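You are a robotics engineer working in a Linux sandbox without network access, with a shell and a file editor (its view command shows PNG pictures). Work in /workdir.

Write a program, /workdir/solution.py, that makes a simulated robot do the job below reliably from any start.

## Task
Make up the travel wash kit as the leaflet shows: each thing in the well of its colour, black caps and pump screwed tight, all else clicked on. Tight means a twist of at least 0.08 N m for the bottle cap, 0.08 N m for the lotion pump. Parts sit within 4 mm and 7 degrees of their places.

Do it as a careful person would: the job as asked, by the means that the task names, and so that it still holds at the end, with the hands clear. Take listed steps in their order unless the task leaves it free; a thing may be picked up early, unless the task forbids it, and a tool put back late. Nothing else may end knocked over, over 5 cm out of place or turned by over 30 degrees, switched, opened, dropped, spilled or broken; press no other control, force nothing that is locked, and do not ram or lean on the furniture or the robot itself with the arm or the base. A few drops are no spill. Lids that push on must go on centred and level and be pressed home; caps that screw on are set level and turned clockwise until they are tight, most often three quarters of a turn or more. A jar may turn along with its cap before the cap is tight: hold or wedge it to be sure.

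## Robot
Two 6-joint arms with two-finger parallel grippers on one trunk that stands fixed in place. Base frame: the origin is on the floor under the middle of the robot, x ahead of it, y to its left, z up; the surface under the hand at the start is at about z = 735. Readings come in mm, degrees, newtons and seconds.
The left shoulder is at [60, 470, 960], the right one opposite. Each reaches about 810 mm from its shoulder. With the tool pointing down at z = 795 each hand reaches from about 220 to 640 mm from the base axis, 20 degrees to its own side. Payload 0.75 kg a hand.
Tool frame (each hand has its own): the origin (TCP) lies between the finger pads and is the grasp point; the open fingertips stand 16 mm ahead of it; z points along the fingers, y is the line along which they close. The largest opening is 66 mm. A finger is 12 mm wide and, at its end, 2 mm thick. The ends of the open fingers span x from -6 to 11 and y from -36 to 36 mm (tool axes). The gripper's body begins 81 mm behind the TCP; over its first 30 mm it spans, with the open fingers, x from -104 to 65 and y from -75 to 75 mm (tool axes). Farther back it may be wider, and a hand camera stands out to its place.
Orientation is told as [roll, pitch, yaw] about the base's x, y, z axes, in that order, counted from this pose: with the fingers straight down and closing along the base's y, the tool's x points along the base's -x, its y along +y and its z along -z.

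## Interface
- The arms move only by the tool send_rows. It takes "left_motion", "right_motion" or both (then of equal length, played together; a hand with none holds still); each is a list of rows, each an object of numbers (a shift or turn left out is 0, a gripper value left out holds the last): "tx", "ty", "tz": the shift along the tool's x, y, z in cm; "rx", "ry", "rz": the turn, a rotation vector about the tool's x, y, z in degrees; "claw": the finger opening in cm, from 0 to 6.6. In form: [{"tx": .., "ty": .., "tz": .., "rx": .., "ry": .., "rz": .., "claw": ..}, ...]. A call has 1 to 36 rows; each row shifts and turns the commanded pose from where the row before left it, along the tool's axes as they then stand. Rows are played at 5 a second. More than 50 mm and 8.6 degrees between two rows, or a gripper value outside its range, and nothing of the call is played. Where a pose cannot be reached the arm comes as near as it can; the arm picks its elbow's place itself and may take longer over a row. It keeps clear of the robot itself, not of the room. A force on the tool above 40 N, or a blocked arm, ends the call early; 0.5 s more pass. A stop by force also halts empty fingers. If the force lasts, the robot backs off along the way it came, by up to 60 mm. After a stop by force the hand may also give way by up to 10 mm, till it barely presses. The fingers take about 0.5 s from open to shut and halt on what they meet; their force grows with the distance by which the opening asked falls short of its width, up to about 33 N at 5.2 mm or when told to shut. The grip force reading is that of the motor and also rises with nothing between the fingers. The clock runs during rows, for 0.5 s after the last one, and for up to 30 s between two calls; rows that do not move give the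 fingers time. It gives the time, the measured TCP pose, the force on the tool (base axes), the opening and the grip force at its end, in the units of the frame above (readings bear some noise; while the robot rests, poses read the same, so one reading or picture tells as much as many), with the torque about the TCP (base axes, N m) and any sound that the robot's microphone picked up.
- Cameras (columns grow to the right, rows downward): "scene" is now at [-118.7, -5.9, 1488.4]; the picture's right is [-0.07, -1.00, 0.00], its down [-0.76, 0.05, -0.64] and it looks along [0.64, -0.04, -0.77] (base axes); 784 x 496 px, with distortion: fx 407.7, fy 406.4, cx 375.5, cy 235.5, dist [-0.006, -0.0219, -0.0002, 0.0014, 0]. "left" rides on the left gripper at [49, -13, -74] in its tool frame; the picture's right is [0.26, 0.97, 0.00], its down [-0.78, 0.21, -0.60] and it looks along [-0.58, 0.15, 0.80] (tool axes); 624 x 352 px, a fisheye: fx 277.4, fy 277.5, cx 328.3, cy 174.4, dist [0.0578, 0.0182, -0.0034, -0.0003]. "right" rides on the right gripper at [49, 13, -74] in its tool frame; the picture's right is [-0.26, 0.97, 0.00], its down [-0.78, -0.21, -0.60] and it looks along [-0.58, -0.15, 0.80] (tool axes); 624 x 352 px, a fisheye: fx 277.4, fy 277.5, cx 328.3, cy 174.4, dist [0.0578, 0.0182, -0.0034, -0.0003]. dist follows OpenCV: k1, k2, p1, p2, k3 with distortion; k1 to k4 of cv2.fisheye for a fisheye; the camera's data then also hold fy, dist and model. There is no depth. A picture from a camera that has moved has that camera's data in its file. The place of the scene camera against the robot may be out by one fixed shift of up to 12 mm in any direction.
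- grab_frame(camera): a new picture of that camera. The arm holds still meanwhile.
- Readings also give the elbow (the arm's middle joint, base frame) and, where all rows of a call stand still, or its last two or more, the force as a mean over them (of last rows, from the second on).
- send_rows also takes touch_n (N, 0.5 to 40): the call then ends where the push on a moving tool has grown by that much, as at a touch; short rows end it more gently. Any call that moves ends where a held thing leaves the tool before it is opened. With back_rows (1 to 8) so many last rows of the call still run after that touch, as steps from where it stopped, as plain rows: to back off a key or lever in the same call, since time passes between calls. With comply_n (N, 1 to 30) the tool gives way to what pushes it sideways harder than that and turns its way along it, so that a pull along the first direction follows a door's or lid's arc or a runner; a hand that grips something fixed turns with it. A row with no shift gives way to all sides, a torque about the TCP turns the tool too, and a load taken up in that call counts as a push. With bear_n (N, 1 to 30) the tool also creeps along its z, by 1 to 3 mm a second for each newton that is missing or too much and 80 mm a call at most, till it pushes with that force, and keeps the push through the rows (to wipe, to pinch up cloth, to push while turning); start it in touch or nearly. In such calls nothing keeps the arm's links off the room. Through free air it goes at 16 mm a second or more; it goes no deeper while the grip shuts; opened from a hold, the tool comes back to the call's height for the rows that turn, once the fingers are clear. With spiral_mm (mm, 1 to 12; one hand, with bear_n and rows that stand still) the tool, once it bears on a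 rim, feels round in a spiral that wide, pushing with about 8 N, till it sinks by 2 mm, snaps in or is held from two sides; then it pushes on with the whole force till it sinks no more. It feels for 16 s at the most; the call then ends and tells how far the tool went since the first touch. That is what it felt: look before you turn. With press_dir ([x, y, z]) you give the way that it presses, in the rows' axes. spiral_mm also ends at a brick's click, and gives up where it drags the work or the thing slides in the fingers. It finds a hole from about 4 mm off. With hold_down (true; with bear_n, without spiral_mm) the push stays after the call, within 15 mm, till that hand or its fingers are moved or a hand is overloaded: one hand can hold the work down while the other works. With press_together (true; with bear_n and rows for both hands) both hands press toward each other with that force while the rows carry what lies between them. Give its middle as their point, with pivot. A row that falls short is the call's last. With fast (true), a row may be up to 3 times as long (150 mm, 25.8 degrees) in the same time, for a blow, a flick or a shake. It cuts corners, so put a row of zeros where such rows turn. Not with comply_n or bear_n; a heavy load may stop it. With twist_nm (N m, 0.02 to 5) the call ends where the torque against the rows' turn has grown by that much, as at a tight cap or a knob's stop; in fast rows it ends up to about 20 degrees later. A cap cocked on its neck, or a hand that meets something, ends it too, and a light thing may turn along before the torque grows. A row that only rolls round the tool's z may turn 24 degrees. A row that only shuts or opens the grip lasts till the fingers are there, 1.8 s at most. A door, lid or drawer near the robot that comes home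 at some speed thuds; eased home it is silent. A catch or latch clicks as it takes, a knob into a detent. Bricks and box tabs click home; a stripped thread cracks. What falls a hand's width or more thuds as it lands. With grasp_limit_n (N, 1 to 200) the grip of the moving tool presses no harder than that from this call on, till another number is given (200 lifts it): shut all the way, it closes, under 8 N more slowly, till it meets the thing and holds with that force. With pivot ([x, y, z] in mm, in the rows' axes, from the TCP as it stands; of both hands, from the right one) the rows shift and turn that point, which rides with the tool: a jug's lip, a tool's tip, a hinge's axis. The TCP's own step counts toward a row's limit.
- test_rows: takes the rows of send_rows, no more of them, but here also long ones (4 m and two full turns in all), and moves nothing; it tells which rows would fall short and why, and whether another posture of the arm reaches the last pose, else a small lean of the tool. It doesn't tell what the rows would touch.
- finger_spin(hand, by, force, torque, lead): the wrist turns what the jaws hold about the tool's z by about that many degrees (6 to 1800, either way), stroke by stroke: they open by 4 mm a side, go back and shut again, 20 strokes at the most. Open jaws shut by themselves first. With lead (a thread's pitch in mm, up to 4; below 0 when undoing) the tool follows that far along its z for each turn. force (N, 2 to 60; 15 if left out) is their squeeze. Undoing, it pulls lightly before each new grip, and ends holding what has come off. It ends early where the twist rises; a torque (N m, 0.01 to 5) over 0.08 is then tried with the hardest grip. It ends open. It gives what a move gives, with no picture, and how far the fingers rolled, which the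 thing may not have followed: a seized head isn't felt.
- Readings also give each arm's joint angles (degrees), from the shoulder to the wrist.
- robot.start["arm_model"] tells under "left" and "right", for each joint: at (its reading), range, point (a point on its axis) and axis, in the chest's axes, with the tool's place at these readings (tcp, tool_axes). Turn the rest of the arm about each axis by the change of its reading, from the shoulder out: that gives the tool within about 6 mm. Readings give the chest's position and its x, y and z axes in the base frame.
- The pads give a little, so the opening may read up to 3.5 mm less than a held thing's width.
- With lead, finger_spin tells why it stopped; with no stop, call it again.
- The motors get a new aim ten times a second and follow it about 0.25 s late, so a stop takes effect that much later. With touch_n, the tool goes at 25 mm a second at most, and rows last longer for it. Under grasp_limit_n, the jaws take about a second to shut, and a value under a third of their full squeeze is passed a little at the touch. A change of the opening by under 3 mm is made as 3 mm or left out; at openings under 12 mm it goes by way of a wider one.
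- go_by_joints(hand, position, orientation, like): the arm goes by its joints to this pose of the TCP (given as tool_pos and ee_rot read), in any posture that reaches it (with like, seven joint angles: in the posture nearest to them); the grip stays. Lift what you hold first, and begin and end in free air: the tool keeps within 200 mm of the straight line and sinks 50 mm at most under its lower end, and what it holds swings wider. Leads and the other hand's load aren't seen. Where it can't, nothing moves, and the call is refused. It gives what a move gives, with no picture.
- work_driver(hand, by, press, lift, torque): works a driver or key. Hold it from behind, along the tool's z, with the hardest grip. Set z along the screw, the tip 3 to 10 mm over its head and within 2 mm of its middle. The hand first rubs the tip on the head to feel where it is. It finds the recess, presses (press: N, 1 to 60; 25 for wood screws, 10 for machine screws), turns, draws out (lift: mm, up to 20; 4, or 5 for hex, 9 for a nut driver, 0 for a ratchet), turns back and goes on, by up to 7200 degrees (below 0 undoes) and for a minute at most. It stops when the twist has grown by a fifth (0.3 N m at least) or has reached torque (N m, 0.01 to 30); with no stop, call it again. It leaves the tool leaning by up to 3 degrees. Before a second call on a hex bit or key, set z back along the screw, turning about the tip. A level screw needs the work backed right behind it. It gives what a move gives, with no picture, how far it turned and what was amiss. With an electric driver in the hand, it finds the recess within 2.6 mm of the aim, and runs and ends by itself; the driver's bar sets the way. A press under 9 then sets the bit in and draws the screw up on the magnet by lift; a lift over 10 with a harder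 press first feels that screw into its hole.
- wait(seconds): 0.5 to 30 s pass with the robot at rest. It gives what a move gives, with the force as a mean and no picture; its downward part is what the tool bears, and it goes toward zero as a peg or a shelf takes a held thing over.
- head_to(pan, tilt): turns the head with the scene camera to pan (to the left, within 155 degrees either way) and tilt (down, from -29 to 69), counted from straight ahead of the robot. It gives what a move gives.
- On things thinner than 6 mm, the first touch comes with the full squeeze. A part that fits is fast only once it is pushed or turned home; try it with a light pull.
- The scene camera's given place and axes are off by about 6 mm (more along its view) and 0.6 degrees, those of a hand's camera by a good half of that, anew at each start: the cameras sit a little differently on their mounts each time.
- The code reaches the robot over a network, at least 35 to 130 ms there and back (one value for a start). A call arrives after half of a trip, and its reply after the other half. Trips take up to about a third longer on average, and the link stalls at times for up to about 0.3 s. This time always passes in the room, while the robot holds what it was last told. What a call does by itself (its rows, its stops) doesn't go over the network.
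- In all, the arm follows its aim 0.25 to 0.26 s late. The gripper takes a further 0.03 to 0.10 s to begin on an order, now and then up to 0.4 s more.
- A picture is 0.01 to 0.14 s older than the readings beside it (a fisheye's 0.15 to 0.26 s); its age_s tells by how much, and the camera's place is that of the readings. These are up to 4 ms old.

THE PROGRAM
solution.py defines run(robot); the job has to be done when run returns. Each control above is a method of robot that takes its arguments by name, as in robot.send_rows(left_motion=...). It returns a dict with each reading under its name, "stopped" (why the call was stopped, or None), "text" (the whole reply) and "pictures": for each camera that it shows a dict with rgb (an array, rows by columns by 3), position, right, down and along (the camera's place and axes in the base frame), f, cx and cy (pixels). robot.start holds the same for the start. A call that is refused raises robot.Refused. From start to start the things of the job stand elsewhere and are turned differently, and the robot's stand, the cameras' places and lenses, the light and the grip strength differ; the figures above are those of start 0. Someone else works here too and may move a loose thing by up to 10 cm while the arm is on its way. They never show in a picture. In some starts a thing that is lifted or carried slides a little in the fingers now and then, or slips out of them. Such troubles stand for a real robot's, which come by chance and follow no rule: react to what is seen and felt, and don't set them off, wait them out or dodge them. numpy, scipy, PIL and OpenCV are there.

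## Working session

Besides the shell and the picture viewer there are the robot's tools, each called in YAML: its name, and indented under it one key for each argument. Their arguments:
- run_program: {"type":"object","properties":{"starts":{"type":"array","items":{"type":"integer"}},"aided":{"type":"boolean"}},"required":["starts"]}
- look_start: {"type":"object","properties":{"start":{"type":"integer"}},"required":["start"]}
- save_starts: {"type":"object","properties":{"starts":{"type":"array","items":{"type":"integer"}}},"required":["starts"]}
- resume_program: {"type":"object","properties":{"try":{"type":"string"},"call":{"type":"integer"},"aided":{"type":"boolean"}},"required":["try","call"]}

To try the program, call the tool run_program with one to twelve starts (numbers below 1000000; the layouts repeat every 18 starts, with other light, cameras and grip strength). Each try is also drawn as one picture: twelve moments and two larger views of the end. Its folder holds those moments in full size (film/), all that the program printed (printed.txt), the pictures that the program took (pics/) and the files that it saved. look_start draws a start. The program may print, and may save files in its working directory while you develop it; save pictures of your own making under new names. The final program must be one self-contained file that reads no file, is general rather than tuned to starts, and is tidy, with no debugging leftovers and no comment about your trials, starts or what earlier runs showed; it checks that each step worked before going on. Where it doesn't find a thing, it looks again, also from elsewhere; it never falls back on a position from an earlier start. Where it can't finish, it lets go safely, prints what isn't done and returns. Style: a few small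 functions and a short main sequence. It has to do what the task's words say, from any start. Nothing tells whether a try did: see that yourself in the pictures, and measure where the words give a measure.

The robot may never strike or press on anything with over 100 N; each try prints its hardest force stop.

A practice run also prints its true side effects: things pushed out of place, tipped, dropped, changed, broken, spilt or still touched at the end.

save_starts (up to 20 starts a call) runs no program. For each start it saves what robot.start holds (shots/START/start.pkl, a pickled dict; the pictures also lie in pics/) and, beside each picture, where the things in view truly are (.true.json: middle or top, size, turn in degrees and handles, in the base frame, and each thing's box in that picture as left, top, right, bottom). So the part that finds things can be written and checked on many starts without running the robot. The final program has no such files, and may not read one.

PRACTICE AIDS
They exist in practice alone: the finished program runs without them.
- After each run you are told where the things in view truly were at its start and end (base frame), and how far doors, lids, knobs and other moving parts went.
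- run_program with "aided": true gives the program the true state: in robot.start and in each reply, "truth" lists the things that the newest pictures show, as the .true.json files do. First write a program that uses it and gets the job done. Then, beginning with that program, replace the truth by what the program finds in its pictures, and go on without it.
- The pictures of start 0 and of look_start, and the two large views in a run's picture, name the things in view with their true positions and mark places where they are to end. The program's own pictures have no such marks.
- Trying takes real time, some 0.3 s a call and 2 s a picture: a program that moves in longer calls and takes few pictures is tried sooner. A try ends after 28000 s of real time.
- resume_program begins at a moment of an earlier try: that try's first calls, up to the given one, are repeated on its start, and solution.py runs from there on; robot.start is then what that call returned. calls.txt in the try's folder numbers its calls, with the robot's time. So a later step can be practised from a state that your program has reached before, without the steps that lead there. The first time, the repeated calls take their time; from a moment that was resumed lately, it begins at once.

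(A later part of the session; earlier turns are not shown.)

```bash
cd /workdir && cat src/a_geometry.py src/b_view.py src/c_caddy.py src/d_hand.py
```

```text
"""Makes up the travel wash kit in the order of its leaflet.

Lengths are in mm, angles in degrees, forces in N; poses are 4 x 4 matrices in the base frame.
"""
import collections
import contextlib
import copy
import functools
import itertools
from dataclasses import dataclass, replace

import cv2
import numpy as np
from scipy.optimize import least_squares
from scipy.spatial.transform import Rotation

TABLE_Z = 735.0
X, Y, Z = np.eye(3)
inverse = np.linalg.inv


# ---------------------------------------------------------------- poses

def pose(p=(0, 0, 0), R=np.eye(3)):
    T = np.eye(4)
    T[:3, :3], T[:3, 3] = R, p
    return T


def turn(axis, angle):
    x, y, z = axis
    K = np.array([[0, -z, y], [z, 0, -x], [-y, x, 0]])
    a = np.radians(angle)
    return np.eye(3) + np.sin(a) * K + (1 - np.cos(a)) * K @ K


def from_rotvec(v):
    angle = np.linalg.norm(v)
    return turn(v / angle, angle) if angle > 1e-9 else np.eye(3)


def to_rotvec(R):
    return np.degrees(Rotation.from_matrix(R).as_rotvec())


def apply(T, points):
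    return np.asarray(points, float) @ T[:3, :3].T + T[:3, 3]


def shifted(T, by):
    return pose(by) @ T


def spun(T, angle):
    return T @ pose(R=turn(Z, angle))


def backed(T, by):
    return T @ pose(-by * Z)


def nudged(T, step):
    """T shifted by step[:3] and turned about its own origin by step[3:], both in its own axes."""
    return T @ pose(step[:3], from_rotvec(np.asarray(step[3:6], float)))


def between(A, B, share):
    R = A[:3, :3] @ from_rotvec(to_rotvec(A[:3, :3].T @ B[:3, :3]) * share)
    return pose(A[:3, 3] + share * (B[:3, 3] - A[:3, 3]), R)


def unit(v):
    return v / (np.linalg.norm(v, axis=-1, keepdims=True) + 1e-12)


def heading(v):
    return np.degrees(np.arctan2(v[1], v[0]))


def tilt(T):
    return np.degrees(np.arccos(np.clip(T[2, 2], -1, 1)))


def gap(A, B):
    return np.linalg.norm(A[:3, 3] - B[:3, 3])


# ---------------------------------------------------------------- arm kinematics

SHOULDER = {"left": np.array([60.0, 470, 960]), "right": np.array([60.0, -470, 960])}
UPPER_ARM, FOREARM, HAND, ELBOW_SET = 305.85, 300.05, 199.65, 11.24
JOINT_LOW = np.array([-170, -100, 26, -168, -100, -170])
JOINT_HIGH = np.array([170, 66, 174, 168, 120, 170])
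DOWN = np.diag([-1.0, 1, -1])


def hand_axes(yaw, lean=0.0):
    """Tool axes with the fingers leaning from straight down toward the heading yaw."""
    return turn(Z, yaw) @ turn(Y, -lean) @ DOWN


def chain(side, q):
    """The tool's pose, and a point on and the direction of each joint's axis."""
    waist = turn(Z, q[0])
    elbow = SHOULDER[side] + waist @ turn(Y, q[1] + ELBOW_SET)[:, 2] * UPPER_ARM
    forearm = waist @ turn(Y, q[1] + q[2]) @ turn(Z, q[3])
    wrist = elbow + forearm[:, 2] * FOREARM
    R = forearm @ turn(Y, q[4]) @ turn(Z, q[5])
    points = np.array([SHOULDER[side], SHOULDER[side], elbow, wrist, wrist, wrist])
    axes = np.array([Z, waist[:, 1], waist[:, 1], forearm[:, 2], forearm[:, 1], R[:, 2]])
    return pose(wrist + R[:, 2] * HAND, R), points, axes


def forward(side, q):
    return chain(side, q)[0]


def backward(side, T, near=np.zeros(6)):
    """Joint angles for tool poses, with the forearm's roll nearest to that in near; NaN where out of reach."""
    wrist = T[..., :3, 3] - T[..., :3, 2] * HAND - SHOULDER[side]
    d = np.linalg.norm(wrist, axis=-1)
    d = np.where((60 < d) & (d < UPPER_ARM + FOREARM), d, np.nan)
    waist, slope = np.arctan2(wrist[..., 1], wrist[..., 0]), np.arccos(wrist[..., 2] / d)
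    upper = slope - np.arccos((UPPER_ARM ** 2 + d * d - FOREARM ** 2) / (2 * UPPER_ARM * d)) - np.radians(ELBOW_SET)
    fore = slope + np.arccos((FOREARM ** 2 + d * d - UPPER_ARM ** 2) / (2 * FOREARM * d))
    (cw, cf), (sw, sf) = np.cos([waist, fore]), np.sin([waist, fore])
    forearm = np.stack([cw * cf, sw * cf, -sf, -sw, cw, 0 * d, cw * sf, sw * sf, cf], -1).reshape(*d.shape, 3, 3)
    M = np.moveaxis(forearm @ T[..., :3, :3], (-2, -1), (0, 1))
    rolls = [abs(np.degrees(np.arctan2(s * M[1, 2], s * M[0, 2])) - near[..., 3]) for s in (1, -1)]
    s = np.where(rolls[0] <= rolls[1], 1, -1)
    return np.degrees(np.stack([waist, upper, fore - upper, np.arctan2(s * M[1, 2], s * M[0, 2]),
                                s * np.arccos(np.clip(M[2, 2], -1, 1)), np.arctan2(s * M[2, 1], -s * M[2, 0])], -1))


def within_reach(q):
    return ((q > JOINT_LOW) & (q < JOINT_HIGH)).all(-1)


def joint_torques(side, q, force, at):
    """Torques (N m) that make the arm push with this force at this point."""
    _, points, axes = chain(side, q)
    return np.cross(axes, at - points) @ force / 1000


def weight_torques(side, q):
    """Torques (N m) of a kilogram in the middle of each link."""
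    T, points, _ = chain(side, q)
    middles = (points[1:4] + [points[2], points[3], T[:3, 3]]) / 2
    return sum(joint_torques(side, q, -9.81 * Z, m) * (np.arange(6) < n) for m, n in zip(middles, (2, 3, 6)))


# ---------------------------------------------------------------- pictures

HUES = [  # toward red and toward yellow-green, against the caddy's grey
    ("wood", 0.29, 0.19), ("beige", 0.16, 0.2), ("grey", 0.02, 0.02), ("green", -0.15, 0.33), ("orange", 0.58, 0.3),
    ("purple", 0.04, -0.32), ("purple", 0.03, -0.18), ("yellow", 0.48, 0.46), ("blue", -0.33, -0.28),
    ("teal", -0.5, 0.05), ("teal", -0.25, 0.02), ("pink", 0.41, -0.08)]


def picture_pose(picture):
    axes = np.column_stack([picture["right"], picture["down"], picture["along"]])
    return pose(picture["position"], Rotation.from_matrix(axes).as_matrix())


class View:
    """A picture with its lens and the pose T of its camera."""

    def __init__(self, picture, grey=(1, 1, 1)):
        self.rgb = cv2.GaussianBlur(np.asarray(picture["rgb"], np.float32), (0, 0), 0.6)
        self.size = np.array(self.rgb.shape[1::-1])
        self.T = picture_pose(picture)
        self.focal = np.array([picture["f"], picture["fy"]])
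        self.centre = np.array([picture["cx"], picture["cy"]])
        self.dist = np.array(picture["dist"], float)
        self.fisheye = picture["model"] == "fisheye"
        self.clear = np.ones(self.rgb.shape[:2], np.float32)
        self.grey = grey

    @property
    def eye(self):
        return self.T[:3, 3]

    def pixels(self, points):
        return self.project((points - self.eye) @ self.T[:3, :3])

    def project(self, local):
        k = self.dist
        if self.fisheye:
            r = np.hypot(local[..., 0], local[..., 1]) + 1e-9
            a = np.arctan2(r, local[..., 2])
            s = np.minimum(a * a, 2.5)
            xy = local[..., :2] * (a * (1 + s * (k[0] + s * (k[1] + s * (k[2] + s * k[3])))) / r)[..., None]
        else:
            depth = np.maximum(local[..., 2], 1.0)
            x, y = local[..., 0] / depth, local[..., 1] / depth
            s = np.minimum(x * x + y * y, 2.0)
            grow = 1 + s * (k[0] + s * (k[1] + s * k[4]))
            xy = np.stack([x * grow + 2 * k[2] * x * y + k[3] * (s + 2 * x * x),
                           y * grow + 2 * k[3] * x * y + k[2] * (s + 2 * y * y)], -1)
        return xy * self.focal + self.centre

    def sees(self, points):
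        return sample(self.clear, self.pixels(points)) > 0.99

    def likeness(self):
        """For each colour, a map of how much the pixels look like it."""
        rgb = (np.minimum(self.rgb / self.grey, 250 / np.max(self.grey)) * np.mean(self.grey) + 6).astype(np.float32)
        r, g, b = cv2.split(rgb / rgb.max(2, keepdims=True))
        near = collections.defaultdict(float)
        for name, u, v in HUES:
            near[name] += np.exp(-((r - (g + b) / 2 - u) ** 2 + (0.866 * (g - b) - v) ** 2) / 0.015)
        maps = {name: value / (sum(near.values()) + 1e-4) for name, value in near.items()}
        light, ratio = rgb.mean(2), 1.0  # the ratio is the brightness against that of the wood near by
        for _ in range(2):
            wood = (maps["wood"] + maps["beige"]) * self.clear * (ratio > 0.5) + 1e-6
            ratio = light * spread_out(wood) / spread_out(wood * light)
        black = np.maximum(maps["grey"] * ramp(ratio, 0.9, 0.65), ramp(ratio, 0.5, 0.38))
        return maps | {"black": black, "white": maps["grey"] * ramp(ratio, 1.0, 1.3),
                       "pale": (maps["grey"] + maps["teal"] + maps["blue"]) * ramp(ratio, 0.55, 0.8),
                       "bare": (maps["wood"] + maps["beige"]) * (1 - black)}

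    def paint(self, image, points, value):
        """Fills the convex hull of the points in an image."""
        uv = np.clip(self.pixels(points), -2000, 2000).astype(np.int32)
        cv2.fillConvexPoly(image, cv2.convexHull(uv), value)


def ramp(values, none, full):
    return np.clip((values - none) / (full - none), 0, 1)


def spread_out(image):
    return cv2.GaussianBlur(image, (0, 0), 9) + 0.1 * cv2.GaussianBlur(image, (0, 0), 30)


def sample(image, uv):
    """Interpolated values at pixel positions of any shape; 0 outside the image."""
    flat = uv.reshape(-1, 2).astype(np.float32)
    padded = np.vstack([flat, np.zeros((512 - len(flat) % 512, 2), np.float32)]).reshape(-1, 512, 2)
    values = cv2.remap(image, padded, None, cv2.INTER_LINEAR).reshape(-1, *image.shape[2:])
    return values[:len(flat)].reshape(uv.shape[:-1] + image.shape[2:])


# ---------------------------------------------------------------- fitting a model's edges to a picture

def find_edges(view, edges, reach, likeness=None):
    """Looks across each edge (point, direction, outward normal) for the step in the picture.

    Returns where it lies, the normal in the picture, whether the place is in sight and whether a step
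    was found. With likeness, a map of the model's colour, only steps with that colour inside count.
    """
    points, along, outward = edges[:, 0], edges[:, 1], edges[:, 2]
    uv = view.pixels(points)
    tangent = unit(view.pixels(points + 0.2 * along) - uv)
    normal = tangent[:, ::-1] * [1, -1]
    normal *= np.where(np.sum(normal * (view.pixels(points + 0.2 * outward) - uv), 1) < 0, -1, 1)[:, None]
    offsets = np.arange(-reach - 2, reach + 2.01, 0.5)
    across = uv[:, None] + offsets[:, None] * normal[:, None]
    profile = sum(sample(view.rgb, across + k * tangent[:, None]) for k in (-1, 0, 1)) / 3
    step = np.linalg.norm(profile[:, 4:] - profile[:, :-4], axis=2)
    across, offsets = across[:, 2:-2], offsets[2:-2]
    peak = np.zeros(step.shape, bool)
    peak[:, 1:-1] = (step[:, 1:-1] >= step[:, 2:]) & (step[:, 1:-1] >= step[:, :-2]) & (step[:, 1:-1] > 5)
    score = peak * np.sqrt(step) * np.exp(-0.5 * (offsets / reach) ** 2) * (sample(view.clear, across) > 0.99)
    if likeness is not None:
        inside, outside = (sample(likeness, across + k * normal[:, None]) for k in (-2, 2))
        score *= (inside > 0.15) * (inside + np.maximum(inside - outside, 0))
    best = np.clip(score.argmax(1), 1, len(offsets) - 2)
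    a, b, c = (step[np.arange(len(best)), best + k] for k in (-1, 0, 1))
    offset = offsets[best] + np.clip(0.25 * (a - c) / np.minimum(a - 2 * b + c, -1e-6), -0.5, 0.5)
    in_sight = sample(view.clear, uv) > 0.99
    return uv + offset[:, None] * normal, normal, in_sight, in_sight & (score.max(1) > 0)


def unblocked(view, points, blockers):
    """Which of the points no other thing hides."""
    rays = points[:, None] + unit(view.eye - points)[:, None] * np.arange(1, 100, 4)[:, None]
    free = np.ones(len(points), bool)
    for thing in blockers:
        if len(points) and thing.distance(rays[::9, ::3]).min() < 25:
            free &= thing.distance(rays).min(1) > 1.5
    return free


def robust_fit(errors, spread, scale, start):
    """The parameters that bring errors(parameters) to zero, in spite of outliers, with a prior spread."""
    free = np.flatnonzero(spread)
    x = np.array(start, float)
    for k in range(8):
        r = errors(x)
        if k % 4 == 0:
            J = np.column_stack([(errors(x + 0.01 * np.eye(len(x))[i]) - r) / 0.01 for i in free])
        weight = 1 / (1 + (r / scale) ** 2) / max(scale, 0.7) ** 2
        prior = np.asarray(spread, float)[free] ** -2
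        x[free] -= np.linalg.solve(J.T @ (J * weight[:, None]) + np.diag(prior), J.T @ (r * weight) + prior * x[free])
    return x


def fit(views, outline, prior, spread, reaches=(6, 4, 3, 2), colour=None, blockers=(), start=None):
    """The pose at which outline(eye) lies on the pictures' edges, and the share and number of points found.

    spread tells how far the pose may be from prior along and about its own axes; 0 holds it. Edges may
    seem to lie a little farther out than they do, and earlier pictures a little off the last one.
    """
    step = np.eye(4) if start is None else inverse(prior) @ start
    x = np.r_[step[:3, 3], to_rotvec(step[:3, :3]), np.zeros(1 + 2 * len(views))]
    spread = np.r_[spread, 0.5, [0.4] * (2 * len(views) - 2), 0, 0]
    x, share, count = x * (spread > 0), 0.0, 0
    for reach in reaches:
        T, matches, in_sight = nudged(prior, x), [], 0
        for k, view in enumerate(views):
            edges = outline(apply(inverse(T), view.eye))
            edges = edges[unblocked(view, apply(T, edges[:, 0]), blockers)]
            if len(edges):
                likeness = view.likeness[colour] if colour else None
                uv, normal, seen, found = find_edges(view, placed(T, edges), reach, likeness)
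                matches.append((view, edges[found, 0], uv[found], normal[found], 7 + 2 * k))
                in_sight += seen.sum()
        if sum(len(m[1]) for m in matches) < 8:
            return prior, 0.0, 0

        def errors(x):
            T = nudged(prior, x)
            return np.concatenate([np.sum((view.pixels(apply(T, points)) + x[k:k + 2] - uv) * normal, 1) + x[6]
                                   for view, points, uv, normal, k in matches])

        x = robust_fit(errors, spread, reach / 5, x)
        count = np.sum(np.abs(errors(x)) < 1.0)
        share = count / in_sight
    fit.grow = x[6]  #DBG
    return nudged(prior, x), share, count


def best_fit(fits):
    return max(fits, key=lambda found: found[1] * found[2] / (found[2] + 10))


def placed(T, edges):
    moved = edges @ T[:3, :3].T
    moved[:, 0] += T[:3, 3]
    return moved


def line_edges(a, b, outward, step=4.0):
    n = max(2, round(np.linalg.norm(b - a) / step) + 1)
    return np.array([[a + s * (b - a), unit(b - a), outward] for s in np.linspace(0, 1, n)])


def rectangle_edges(centre, half, corner, axes=(X, Y)):
    sides = [(s * half[i] * axes[i] + centre, (half[1 - i] - corner) * axes[1 - i], s * axes[i])
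             for i in (0, 1) for s in (1, -1)]
    return np.vstack([line_edges(middle - run, middle + run, out) for middle, run, out in sides])


def circle_edges(centre, radius, n=24):
    out = np.array([turn(Z, 360 * k / n)[:, 0] for k in range(n)])
    return np.stack([centre + radius * out, np.cross(Z, out), out], 1)


# ---------------------------------------------------------------- the caddy
# Its frame lies in the middle of its top: x to the right, y away from the robot.

CADDY_HALF, CADDY_HEIGHT = np.array([115.0, 65.0]), 32.0
WELLS = {  # colour: x, y, half width, y of its colour bar, the bar's colour against the caddy's grey
    "green": (-66, 34, 17.55, 6.25, (0.45, 0.9, 0.45)), "orange": (0, 34, 17.55, 6.25, (1.4, 0.8, 0.4)),
    "purple": (66, 34, 17.55, 6.25, (0.8, 0.5, 1.0)), "yellow": (-80, -29, 19.5, -56.7, (1.4, 1.15, 0.45)),
    "blue": (-24, -29, 19.5, -56.7, (0.35, 0.5, 1.0)), "teal": (32, -29, 10.4, -56.7, (0.3, 0.9, 0.85)),
    "pink": (82, -29, 10.4, -56.7, (1.4, 0.7, 0.85))}


def caddy_edges():
    edges = [rectangle_edges(0 * X, CADDY_HALF, 3)]
    for x, y, half, bar_y, _ in WELLS.values():
        middle = np.array([x, y, 0.0])
        edges.append(rectangle_edges(middle, (half, half), 5) if y > 0 else circle_edges(middle, half))
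        edges.append(rectangle_edges(np.array([x, bar_y, 0.0]), (11.9, 3.4), 2.5))
    return np.vstack(edges)


CADDY_EDGES = caddy_edges()


def plane_grid(half, step):
    x, y = np.meshgrid(np.arange(-half[0], half[0] + 0.1, step), np.arange(-half[1], half[1] + 0.1, step))
    return np.stack([x, y, 0 * x], -1)


def caddy_picture(grid):
    x, y = grid[..., 0], grid[..., 1]
    picture = np.ones(grid.shape, np.float32)
    for wx, wy, half, bar_y, colour in WELLS.values():
        picture[(np.maximum(abs(x - wx), abs(y - wy)) if wy > 0 else np.hypot(x - wx, y - wy)) < half] = 0.45
        picture[(abs(x - wx) < 12) & (abs(y - bar_y) < 3.5)] = colour
    return picture


def details(picture):
    """What is left of a picture without its brightness, its colour cast and its broad shadows."""
    log = np.log(picture + 0.15 * np.median(picture) + 1e-3).astype(np.float32)
    fine = cv2.GaussianBlur(log, (0, 0), 1.0) - cv2.GaussianBlur(log, (0, 0), 5.0)
    return np.clip(2 * fine - fine.mean(2, keepdims=True), -0.4, 0.4)


def search_caddy(view, around, margin, yaws, scales):
    """The caddy's rough pose, from matching its top against the picture seen from above."""
    model = details(caddy_picture(plane_grid(CADDY_HALF, 2.0)))
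    grid = plane_grid(CADDY_HALF + margin, 2.0)
    best = (-1.0, around)
    for yaw, scale in itertools.product(yaws, scales):
        T = pose(view.eye + (around[:3, 3] - view.eye) * scale, around[:3, :3] @ turn(Z, yaw))
        uv = view.pixels(apply(T, grid))
        seen = cv2.erode(sample(view.clear, uv), np.ones((5, 5)))[..., None]
        match = cv2.matchTemplate(details(sample(view.rgb, uv)) * seen, model, cv2.TM_CCORR)
        _, score, _, (column, row) = cv2.minMaxLoc(match)
        if score > best[0]:
            best = (score, T @ pose(np.r_[2.0 * np.array([column, row]) - margin, 0]))
    return best[1]


def fit_caddy(view, guess, spread=(8, 8, 8, 5, 5, 5), reaches=(6, 4, 3, 2), blockers=()):
    return fit([view], lambda eye: CADDY_EDGES, guess, spread, reaches, blockers=blockers)




def caddy_grey(view, caddy):
    """The colour that the camera gives to the caddy's grey top."""
    points = apply(caddy, plane_grid(CADDY_HALF - 5, 4.0))
    return np.median(sample(view.rgb, view.pixels(points))[view.sees(points)], 0)
# ---------------------------------------------------------------- the fingers
# Given for the finger on the tool's +y side, with y counted from its gripping face.

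FINGERTIP = np.array([4.0, 0, 12])  # the point of the tool's frame at which things are held
FINGER_PIECES = [
    [(-1, 0, 17.3), (8.9, 0, 17.3), (8.9, 1.6, 17.3), (-1, 1.6, 17.3), (-19.2, 5, -35), (14.5, 5, -35),
     (19.8, 24, -35), (-12, 24, -35)],
    [(-19.2, 5, -35), (-25, 7, -54), (-22, 8, -60), (-12, 30, -60), (15, 5, -33), (20, 25, -34), (20, 8, -80),
     (20, 34, -80), (-5, 8, -80)],
    [(x, y, z) for x, z in ((14, -33), (21, -37), (25, -44), (25.5, -51), (22.5, -58), (14, -60)) for y in (5.5, 32)]]


def finger_points(points, width, side):
    return (np.array(points, float) + [0, width / 2, 0]) * [1, side, 1]


def finger_edges(width):
    lines = [((-2.0, 0.19, 14), (-19.13, 4.95, -35), -X), ((9.5, 2.86, 14), (16.56, 17.59, -20.3), X),
             ((1.5, 0, 17.15), (6.5, 0, 17.25), Z)]
    return np.vstack([line_edges(*finger_points([a, b], width, side), out, 2.5)
                      for a, b, out in lines for side in (1, -1)])


def hide_fingers(view, tool, width):
    """Marks what the fingers and the rim of the fisheye hide."""
    hidden = np.zeros(view.rgb.shape[:2], np.uint8)
    for piece, side in itertools.product(FINGER_PIECES, (1, -1)):
        corners = apply(tool, finger_points(piece, width, side))
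        view.paint(hidden, np.linspace(corners[:, None], corners[None], 5).reshape(-1, 3), 1)
    rows, columns = np.indices(hidden.shape)
    hidden[np.hypot(columns - view.centre[0], rows - view.centre[1]) > 1.09 * view.focal[0]] = 1
    hidden[[0, -1]] = hidden[:, [0, -1]] = 1
    view.clear = 1 - cv2.dilate(hidden, np.ones((5, 5))).astype(np.float32)
```

```bash
cd /workdir && cat src/e_solid.py src/f_things.py src/f_tsearch.py src/g_arm.py
```

```text
# ---------------------------------------------------------------- shapes

class Solid:
    """A stack of rings (z, half width[, corner radius[, half depth, shift along y]]) with a bore (radius, floor z)."""

    def __init__(self, *rings, bore=None):
        self.rings = np.array([(*r, *(r[1], r[1], 0)[len(r) - 2:]) for r in rings], float)
        self.bore = bore
        self.low, self.high = self.rings[[0, -1], 0]
        self.middle, self.radius = Z * (self.low + self.high) / 2, self.rings[:, 1].max()
        inner = [(self.high, *[bore[0]] * 3, 0), (bore[1], *[bore[0]] * 3, 0)] if bore else []
        rings = np.array([(self.low, 0, 0, 0, 0), *self.rings, *inner, (bore[1] if bore else self.high, 0, 0, 0, 0)])
        z, half, corner, depth, shift = rings.T[..., None]
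        a = np.radians(np.arange(3.75, 360, 7.5))
        x = (half - corner) * np.sign(np.cos(a)) + corner * np.cos(a)
        y = (depth - corner) * np.sign(np.sin(a)) + corner * np.sin(a) + shift
        self.corners = V = np.stack([x, y, z + 0 * x], -1)
        W = np.roll(V, -1, 1)
        N = unit(np.cross(W[1:] - V[:-1], V[1:] - W[:-1]))
        around = np.stack([V[1:-1], W[1:-1], N[:-1], N[1:]], 2)
        upward = np.stack([V[1:], V[:-1], np.roll(N, 1, 1), N], 2)
        self.edges = np.vstack([around.reshape(-1, 4, 3), upward.reshape(-1, 4, 3)])

    def distance(self, points):
        """Roughly how far points lie outside; below 0 inside."""
        z = points[..., 2]
        levels = self.rings[:, 0] + 1e-4 * np.arange(len(self.rings))
        half, corner, depth, shift = (np.interp(z, levels, column) for column in self.rings.T[1:])
        dx, dy = abs(points[..., 0]) - half + corner, abs(points[..., 1] - shift) - depth + corner
        side = np.hypot(np.maximum(dx, 0), np.maximum(dy, 0)) + np.minimum(np.maximum(dx, dy), 0) - corner
        end = np.maximum(self.low - z, z - self.high)
        return np.where((side > 0) & (end > 0), np.hypot(side, end), np.maximum(side, end))

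    def outline(self, eye):
        """The contours and sharp rims in sight from eye, as points, directions and outward normals."""
        a, b, n, m = self.edges.swapaxes(0, 1)
        facing = np.sum(n * (eye - a), 1) > 0, np.sum(m * (eye - a), 1) > 0
        convex = np.sum(np.cross(m, n) * (b - a), 1) > 0
        rim = facing[0] & facing[1] & (np.sum(n * m, 1) < 0.2) & convex
        a, b, n, m = self.edges[(facing[0] != facing[1]) | rim].swapaxes(0, 1)
        counts = np.ceil(np.linalg.norm(b - a, axis=1) / 2.5).astype(int)
        index = np.repeat(np.arange(len(a)), counts)
        share = (np.arange(len(index)) - (np.cumsum(counts) - counts)[index] + 0.5) / counts[index]
        edges = np.stack([a[index] + share[:, None] * (b - a)[index], unit(b - a)[index], unit(n + m)[index]], 1)
        rays = edges[:, :1] + unit(eye - edges[:, :1]) * np.geomspace(0.8, 70, 22)[:, None]
        return edges[(self.distance(rays) > -0.25).all(1)]

    def hull(self):
        return self.corners[1:len(self.rings) + 1, ::4].reshape(-1, 3)


def cylinder(radius, height):
    return Solid((0, radius), (height, radius))


def box(half_x, half_y, low, high):
    return Solid((low, half_x, 0.5, half_y), (high, half_x, 0.5, half_y))


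def bottle(neck):
    return Solid((0, 14.5, 2), (0.7, 16.2, 3.4), (2.5, 16.9, 4.2), (62, 16.9, 4.2), (64.8, 15.8, 3.2), (66, 13, 1),
                 (66, neck), (77.3, neck), (78, neck - 0.7), bore=(7.1, 60))


def jar(radius, shoulder, neck, height, bore):
    return Solid((0, radius - 1), (1, radius), (shoulder - 0.7, radius), (shoulder, radius - 0.7), (shoulder, neck),
                 (height - 0.7, neck), (height, neck - 0.7), bore=(bore, 5))


def clearances(poses, clusters, obstacles, limit=25.0):
    """For each pose, how near the clusters of points that ride with it come to the obstacles, up to limit."""
    centres = clusters.mean(1)
    radii = 1.2 * np.linalg.norm(clusters - centres[:, None], axis=2).max(1)
    room = np.full(len(poses), limit)
    for thing in obstacles:
        local = inverse(thing.T) @ poses
        R, p = local[:, :3, :3].swapaxes(1, 2), local[:, None, :3, 3]
        near = np.flatnonzero(thing.shape.distance(p[:, 0]) - np.linalg.norm(clusters, axis=2).max() * 1.2 < room)
        i, k = np.nonzero(thing.shape.distance(centres @ R[near] + p[near]) - radii < room[near, None])
        np.minimum.at(room, near[i], thing.shape.distance(clusters[k] @ R[near[i]] + p[near[i]]).min(1))
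    return room
# ---------------------------------------------------------------- the things of the kit
# A thing's frame lies at the bottom of its axis as it stands in the finished kit.

@dataclass(eq=False)
class Thing:
    name: str
    shape: Solid
    colour: str = ""
    holds: tuple = ()       # where fingers can hold it, best first: its width there, the lowest height for their tips
    base: "Thing" = None    # what it goes on; None for a well
    level: float = 0.0      # its height on that when it is home
    fixing: str = "well"    # well, click or screw
    meets: float = 0.0      # how far above its seat the close fit begins
    rests: float = 0.0      # how far above its seat it comes to rest before it is pressed or turned
    play: float = 1.0       # how far off it may be and still go in
    square: bool = False
    squeeze: float = 200.0  # the hardest grip that it bears
    sure_at: float = 0.85   # how well a picture has to match it
    T: np.ndarray = None
    placed: bool = False

    @property
    def middle(self):
        return apply(self.T, self.shape.middle)

    @property
    def lies(self):
        return tilt(self.T) > 45

    @property
    def alike(self):
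        """The turns about its axis that make no difference."""
        return (0,) if self.shape is HEAD else (0, 180) if self.square else range(0, 360, 9)

    def rests_on(self, other):
        return self.base is not None and (self.base is other or self.base.rests_on(other))

    def outline(self, eye):
        """Its edges as seen from eye, but for bristles that are near enough to show one by one."""
        edges = self.shape.outline(eye)
        return edges[edges[:, 0, 2] < 28] if self.shape is HEAD and np.linalg.norm(eye) < 135 else edges

    def distance(self, points):
        return self.shape.distance(apply(inverse(self.T), points))


NOZZLE = Solid((0, 6.2), (7.6, 7.1), (7.6, 9.5), (11.9, 9.5), (11.9, 3.6), (17, 2))
PUMP = Solid((-43, 1), (-42, 2), (0, 2), (0, 15.5), (16.3, 15.5), (16.3, 12.2), (20.6, 12.2), (20.6, 7), (37, 7))
TUBE = cylinder(11.3, 66)
POT = jar(19, 23, 16.3, 31, 13.4)
NECK, PLATE, BRISTLES = (2.6, 2.6, 2.6, 0.7), (4.3, 1, 1.8, 1.7), (3.3, 1, 5, -1.5)
HEAD = Solid((-12, 3.2), (-11, 3.8), (0, 3.8), (0, 6), (0.6, 6.5), (6.2, 6.5), (14.8, 3.5), (14.8, *NECK), (35, *NECK),
             (35, *PLATE), (36.3, *PLATE), (36.3, *BRISTLES), (52.7, *BRISTLES), (52.7, *PLATE), (54, *PLATE))
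LEAFLET = Solid((0, 213, 0.5, 98, 96), (259, 213, 0.5, 4, 151))
STAND, HEAD_IN_STAND = box(55, 23, 0, 53), pose([29, 0, 53])


def kit():
    """The things in the order of the leaflet's steps."""
    def in_well(name, shape, colour, depth, *holds, **more):
        return Thing(name, shape, colour, holds, level=-depth, meets=depth, square=WELLS[colour][1] > 0, **more)

    shampoo, conditioner, lotion = (
        in_well(f"{name} bottle", bottle(neck), colour, 26, (34, 44), (2 * neck, 67))
        for name, colour, neck in (("shampoo", "green", 10.4), ("conditioner", "orange", 10.4), ("lotion", "purple", 12.2)))
    pots = [in_well(f"{name} cream pot", POT, colour, 13, (38, 16), (32.6, 24), squeeze=9)
            for name, colour in (("day", "yellow"), ("night", "blue"))]
    handle = in_well("toothbrush handle", jar(10, 63, 8.2, 71, 4), "teal", 26, (20, 45), (20, 52))
    balm = in_well("lip balm", cylinder(10, 62), "pink", 26, (20, 45), (20, 52))
    nozzles = [Thing("bottle nozzle", NOZZLE, "white", [(19, 8)], b, 70.2, "click", 7.8, 7.5) for b in (shampoo, conditioner)]
    pump = Thing("lotion pump", PUMP, "pale", [(31, 3), (14, 23)], lotion, 66, "screw", 12, 7)
    caps = [Thing("bottle cap", cylinder(14, 25), "black", [(28, 10), (28, 15)], b, 66, "screw", 16.5, 7) for b in (shampoo, conditioner)]
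    cover = Thing("pump cover", cylinder(15.5, 24), "purple", [(31, 10), (31, 15)], pump, 16.3, "click", 4.3, 4.3)
    lids = [Thing("pot lid", cylinder(19.5, 11), "white", [(39, 3)], pot, 25, "click", 6, 1.7) for pot in pots]
    head = Thing("toothbrush head", HEAD, "pale", [(13, 1.5)], handle, 71, "click", 12, 5, sure_at=0.75)
    tube = Thing("brush cover", TUBE, "teal", [(22, 30), (22, 50), (22, 12)], head, -8, "click", 62, 8, play=2.4)
    return [shampoo, conditioner, lotion, *nozzles, pump, *caps, cover, *pots, handle, balm, *lids, head, tube]


def neighbours_things():
    tube, disc = Solid((0, 18), (80, 18), bore=(13, 5)), cylinder(18, 8)
    return [Thing("neighbour's", shape, colour, sure_at=0.55) for shape, colour in 3 * [(tube, "beige")] + 3 * [(disc, "grey")]]
# ---------------------------------------------------------------- finding things on the table

CELL = 4.0
CROSS = np.array([0 * X, X, Y, -X, -Y])
TABLE = plane_grid((300, 540), CELL) + [500, 50, 0]


def resting_poses(thing, lying):
    """The ways in which the thing may rest with its middle over the origin."""
    shape = thing.shape
    if lying:
        return [pose((TABLE_Z + shape.radius) * Z, turn(Z, yaw) @ turn(Y, 90)) @ pose(-shape.middle)
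                for yaw in range(0, 360, 15)]
    return [pose(TABLE_Z * Z + Z * HEAD_IN_STAND[2, 3] * (shape is HEAD))]


def table_slice(view, z, known):
    """The pixels of the table's cells at the height z, and whether they are in sight past the known things."""
    uv = view.pixels(TABLE + z * Z)
    seen = sample(view.clear, uv)
    for thing in known:
        points = apply(thing.T, thing.shape.hull())
        shadow = view.eye + (points - view.eye) * (view.eye[2] - z) / np.maximum(view.eye[2] - points[:, 2:], 30)
        cv2.fillConvexPoly(seen, cv2.convexHull(((shadow - TABLE[0, 0])[:, :2] / CELL + 0.5).astype(np.int32)), 0)
    return uv, seen


def match_maps(thing, poses, views, known):
    """For each pose and cell: how much of the thing's colour lies inside its shape and how little round it."""
    T, near = poses[0], plane_grid((52, 52), CELL)
    levels = [T[2, 3]] if tilt(T) > 45 else T[2, 3] + thing.shape.high * np.array([0.15, 0.5, 0.8])
    total, weight = np.zeros((2, len(poses), *TABLE.shape[:2]), np.float32)
    for view, z in itertools.product(views, levels):
        uv, seen = table_slice(view, z, known)
        colour = sample(view.likeness[thing.colour], uv) * seen
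        sharp = np.minimum(1.5 * view.focal[0] / np.linalg.norm(TABLE + z * Z - view.eye, axis=2), 1)
        for k, T in enumerate(poses):
            distance = thing.shape.distance(apply(inverse(T), near + z * Z))
            inside, ring = (w / w.sum() for w in (np.clip(0.5 - distance / CELL, 0, 1), 1.0 * (abs(distance - 7) < 4)))
            (a, a_seen), (b, b_seen) = ([cv2.filter2D(m, -1, w) for m in (colour, seen)] for w in (inside, ring))
            total[k] += sharp * a_seen * cv2.dilate(a - a_seen * b / (b_seen + 0.01), np.ones((3, 3)))
            weight[k] += sharp * a_seen ** 2
    return total / (weight + 0.15 * len(levels))


def candidates(thing, poses, views, known, region, n=5):
    """The n poses in a region of the table that match best, some way apart, and how well they do."""
    maps = match_maps(thing, poses, views, known)
    best = cv2.GaussianBlur(maps.max(0), (0, 0), 0.8) * region
    while n and best.max() > 0.1:
        cell = np.unravel_index(best.argmax(), best.shape)
        T, match = shifted(poses[maps[:, cell[0], cell[1]].argmax()], TABLE[cell]), best[cell]
        best[np.linalg.norm(TABLE - TABLE[cell], axis=2) < 25] = 0
        if clearances(T[None], thing.shape.hull()[None], known)[0] > -8:
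            n -= 1
            yield T, match


def fit_thing(thing, views, prior, spread, reaches, frame, colour=None, blockers=(), start=None):
    """Like fit, with the spread along and about the axes of frame."""
    inner = inverse(frame) @ prior

    def outline(eye):
        return placed(inner, thing.outline(apply(inverse(inner), eye)))

    T, share, count = fit(views, outline, frame, spread, reaches, colour, blockers, None if start is None else start @ inverse(inner))
    return T @ inner, share, count


def fit_loose(thing, views, prior, reaches, **options):
    """Fits a thing that may have slid or turned, but stays as level as it is."""
    lean, yaw = (1.5, 3) if thing.shape is HEAD else (0.7, 10 * (thing.square or tilt(prior) > 45))
    return fit_thing(thing, views, prior, (8, 8, 1.5, lean, lean, yaw), reaches, pose(apply(prior, thing.shape.middle)), **options)


def nearest_views(views, points, n):
    return sorted(views, key=lambda v: np.linalg.norm(v.eye - points.mean(0)) / v.focal[0] / (v.sees(points).mean() ** 3 + 1e-3))[:n]


def outline_match(thing, T, views, known):
    """The pose near T that fits the edges in the best of the views, and how well it does."""
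    views = nearest_views(views, apply(T, thing.shape.hull()), 3)
    if thing.shape is HEAD:
        return best_fit(fit(views, stand_outline, spun(T, yaw), (4, 4, 1, 0, 0, 4), (5, 3, 2), blockers=known) for yaw in range(-126, -53, 8))
    return best_fit(fit_loose(thing, [view], spun(T, yaw), (8, 5, 3, 2), colour=thing.colour, blockers=known)
                    for view in views for yaw in range(0, 90 if thing.square else 1, 23))


def stand_outline(eye):
    """The edges of the brush head and its stand, in the head's frame."""
    head = HEAD.outline(eye)
    return np.vstack([head[head[:, 0, 2] > 0], placed(inverse(HEAD_IN_STAND), STAND.outline(apply(HEAD_IN_STAND, eye)))])


def labels_along_y(thing, T, views):
    """T turned so that a bottle's labels are on its y faces."""
    def plainness(T):
        total = 0.0
        for view, side in itertools.product(views, (1, -1)):
            face = apply(T, [(x, side * 17, z) for x in (-5, 0, 5) for z in (39, 45, 51)])
            facing = max(unit(view.eye - face[4]) @ T[:3, 1] * side, 0)
            total += facing ** 2 * view.sees(face) @ (sample(view.likeness[thing.colour], view.pixels(face)) - 0.4)
        return total

    return min((T, spun(T, 90)), key=plainness)


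def search(thing, views, known, region, lying=False):
    """Where the views show the thing in a region of the table, apart from the known things; None if nowhere."""
    found = [(match + share * count / (count + 10), T, match, share, count)
             for rough, match in candidates(thing, resting_poses(thing, lying), views, known, region)
             for T, share, count in [outline_match(thing, rough, views, known)]]
    search.found = sorted(found, key=lambda f: -f[0])  #DBG
    score, T = max(found, key=lambda f: f[0], default=(0, None))[:2]
    return None if score < thing.sure_at else labels_along_y(thing, T, views) if thing.square else T


def search_leaflets(view, caddy):
    """The leaflet behind the caddy and the neighbour's one to the left of it."""
    board = np.pad(np.full((60, 84), 1 / 60 / 84, np.float32), 3, constant_values=-1 / 900)
    paper = view.likeness["grey"] * np.minimum(view.rgb.mean(2) / np.mean(view.grey), 1)
    sheet, feet = plane_grid((162.5, 1100), 5.0).swapaxes(0, 1) + 150 * X, caddy[0, 3] + np.arange(40, 170, 4)
    match = np.array([cv2.matchTemplate(sample(paper, view.pixels(apply(pose([x, 0, TABLE_Z], turn(Y, -60)), sheet))), board, cv2.TM_CCORR)[0]
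                      for x in feet])
    y = 5.0 * np.arange(match.shape[1]) - 877.5
    places = [np.unravel_index((match - ~where).argmax(), match.shape) for where in (abs(y - caddy[1, 3]) < 200, y > caddy[1, 3] + 450)]
    return [Thing("leaflet", LEAFLET, T=pose([feet[i], y[k], TABLE_Z], turn(Z, -90))) for i, k in places]


def has_gone(thing, view, others):
    """Whether the picture shows bare table where a part of the thing should be."""
    for share in (0.15, 0.5, 0.8):
        points = apply(thing.T, 3 * CROSS + share * thing.shape.high * Z)
        if unblocked(view, points, others).all() and sample(view.likeness["bare"], view.pixels(points)).min() > 0.6:
            return True
    return False


def hollowness(end, view):
    """How much darker than its rim the end of the lying brush cover at the pose end is within."""
    spokes = circle_edges(0 * X, 1)[:, :1] * np.arange(3, 10.1, 0.5)[:, None]
    green = sample(view.rgb, view.pixels(apply(end, spokes)))[..., 1]
    return 1 - np.percentile(green[:, :10].min(1) / green[:, 11:].max(1), 25)
# ---------------------------------------------------------------- one arm
# The motors' readings are off by a few degrees and the joints trail their aims by their friction.
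# An Arm learns the first and allows for the second, so that its users deal in true poses only.

ERROR_SPREAD = np.array([2, 1, 1, 4, 3, 4, 0.1, 0.1, 0.3, 3, 3, 3, 0.4, 0.4, 0.4])  # joints, sag, camera mount
FRICTION = np.array([0.15, 0.41, 0.38, 0.15, 0.13, 0.15])  # degrees by which a joint trails
GIVE = np.array([0.3, 0.57, 0.3, 0.5, 0.5, 1.0])  # degrees for each N m
HOME = np.array([0, -8, 108, 0, 80, 0.0])


def rows_between(A, B):
    step = inverse(A) @ B
    n = int(max(gap(A, B) / 48, np.linalg.norm(to_rotvec(step[:3, :3])) / 8.3)) + 1
    poses = [between(A, B, k / n) for k in range(n + 1)]
    steps = [inverse(a) @ b for a, b in zip(poses, poses[1:])]
    return [dict(zip(("tx", "ty", "tz", "rx", "ry", "rz"), map(float, np.r_[s[:3, 3] / 10, to_rotvec(s[:3, :3])])))
            for s in steps]


class Arm:
    def __init__(self, robot, side):
        self.robot, self.side = robot, side
        self.errors = np.zeros(len(ERROR_SPREAD))
        self.way = np.ones(6)  # the direction in which each joint moved last
        self.signs = np.array([-1, 1, 1, -1, 1, -1]) if side == "left" else np.ones(6)
        self.drift, self.push, self.grey = np.zeros(3), np.zeros(3), np.ones(3)
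        self.heard_snap = False
        self.take(robot.start)
        self.aim = self.read_pose
        self.nominal_mount = inverse(self.read_pose) @ picture_pose(robot.start["pictures"][side])

    def take(self, reply):
        position, rpy, angles = (reply[f"{self.side}_{key}"] for key in ("tool_pos", "ee_rot", "joint angles"))
        self.read_pose = pose(position, Rotation.from_euler("xyz", rpy, degrees=True).as_matrix() @ DOWN)
        angles = np.delete(angles, 2) * self.signs
        exact = backward(self.side, self.read_pose, angles)
        self.read = exact if abs(exact - angles).max() < 1 else angles
        self.width, self.reply = reply[f"{self.side}_grip_width"], reply
        self.heard_snap |= any(word in reply.get("text", "") for word in ("snap", "click"))

    def offsets(self, read, errors):
        sag = (weight_torques(self.side, read) - [0, 8, 4, 0, 0, 0])[[1, 2, 4]] * errors[6:9]
        return errors[:6] + [0, sag[0], sag[1], 0, sag[2], 0]

    def mount(self, errors):
        return pose(errors[9:12]) @ nudged(self.nominal_mount, np.r_[0, 0, 0, errors[12:]])

    def camera(self, read, errors):
        return forward(self.side, read + self.offsets(read, errors)) @ self.mount(errors)

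    @property
    def q(self):
        return self.read + self.offsets(self.read, self.errors)

    @property
    def tool(self):
        return forward(self.side, self.q)

    def look(self):
        view = View(self.robot.grab_frame(camera=self.side)["pictures"][self.side], self.grey)
        view.T, view.tool, view.read = self.camera(self.read, self.errors), self.tool, self.read
        hide_fingers(view, view.tool, self.width)
        return view

    def lag(self, q):
        """How far each joint comes to rest from its aim."""
        weight = weight_torques(self.side, q)
        return [0, 0.13, 0.055, 0, 0, 0] * weight + [0, 0, 0, 0, 0.28, 0] - self.way * (FRICTION + [0, 0.06 * weight[1], 0, 0, 0, 0])

    def aim_for(self, q):
        """The pose to command so that the joints come to rest at q and the fingertips push with self.push."""
        torques = joint_torques(self.side, q, self.push, apply(forward(self.side, q), FINGERTIP))
        aim = forward(self.side, q - self.offsets(q - self.errors[:6], self.errors) - self.lag(q) + GIVE * torques)
        return shifted(aim, -self.drift)

    def rows_to(self, q):
        rows = rows_between(self.aim, self.aim_for(q))
        self.aim = self.aim_for(q)
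        return rows

    def anchor(self):
        """Commands the aim outright; rows only ever change it, and stops and seeking lose track of it."""
        rpy = Rotation.from_matrix(self.aim[:3, :3] @ DOWN).as_euler("xyz", degrees=True)
        try:
            self.take(self.robot.go_by_joints(hand=self.side, position=self.aim[:3, 3].tolist(), orientation=rpy.tolist(),
                                              like=np.insert(self.read * self.signs, 2, 0).tolist()))
        except self.robot.Refused as refusal:
            print(refusal)

    def send(self, rows, **options):
        """Plays the rows; returns why they were stopped, or None."""
        for k in range(0, len(rows), 36):
            self.take(self.robot.send_rows(**{f"{self.side}_motion": rows[k:k + 36]}, **options))
            if self.reply["stopped"]:
                self.aim = self.read_pose
                return self.reply["stopped"]
        return None

    def follow(self, path, width=None, rest=1, **options):
        """Goes through the joint angles of path, one for each row, taking up a joint's slack where it turns back."""
        rows, last = [], self.q
        for q in path:
            way = np.where(abs(q - last) > 0.02, np.sign(q - last), self.way)
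            turns_back, self.way = (way != self.way)[1:3].any(), way
            rows += (self.rows_to(last) if turns_back else []) + self.rows_to(q)
            last = q
        if width is not None:
            rows[0]["claw"] = float(np.clip(width, 0, 66)) / 10
        return self.send(rows + [{}] * rest, **options)

    def line(self, target, step):
        """Joint angles along the straight line to a tool pose, in steps that grow and shrink smoothly."""
        start, path = self.tool, [self.q]
        angle = np.linalg.norm(to_rotvec(start[:3, :3].T @ target[:3, :3]))
        for share in eased(max(gap(start, target) / step, angle / 5)):
            path.append(backward(self.side, between(start, target, share), path[-1]))
            if not within_reach(path[-1]):
                raise Trouble("out of reach")
        return path[1:]

    def move(self, target, step=12.0, **options):
        return self.follow(self.line(target, step), **options)

    def advance(self, target, along, step=4.0, rest=1):
        """Goes on to target with each joint's slack kept where a motion in the direction along puts it."""
        q = backward(self.side, target, self.q)
        if not within_reach(q):
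            raise Trouble("out of reach")
        rate = q - backward(self.side, shifted(target, -unit(along)), q)
        self.way = np.where(abs(rate) > 0.002, np.sign(rate), self.way)
        self.way[(q - self.q) * self.way < -0.6] *= -1
        aim = self.aim_for(q)
        aims = [self.aim] + [between(self.aim, aim, share) for share in eased(gap(self.aim, aim) / step)]
        self.aim = aim
        return self.send(sum(map(rows_between, aims, aims[1:]), []) + [{}] * rest)

    def glide(self, target, along, step=5.0):
        """Advances through free air, and learns from what it misses the target by."""
        if self.advance(target, along, step):
            raise Trouble("the hand met something")
        self.drift = np.clip(self.drift + 0.7 * (self.tool - target)[:3, 3], -6, 6)
        print("      glide miss", self.tool[:3, 3] - target[:3, 3], "drift", self.drift, self.way)  #DBG

    def slant(self, tool):
        """Upward and a little sideways, so that waist and elbow too have their slack taken up on the way down."""
        wrist = unit(backed(tool, HAND)[:3, 3] - SHOULDER[self.side])
        return Z + 0.12 * np.cross(Z, wrist) + 0.1 * np.sign(wrist[2]) * wrist * [1, 1, 0]


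class Trouble(Exception):
    """A step did not work."""


def eased(steps):
    n = int(1.3 * steps) + 1
    s = np.arange(1, n + 1) / n
    return 0.4 * s + 0.3 * (1 - np.cos(np.pi * s))
```

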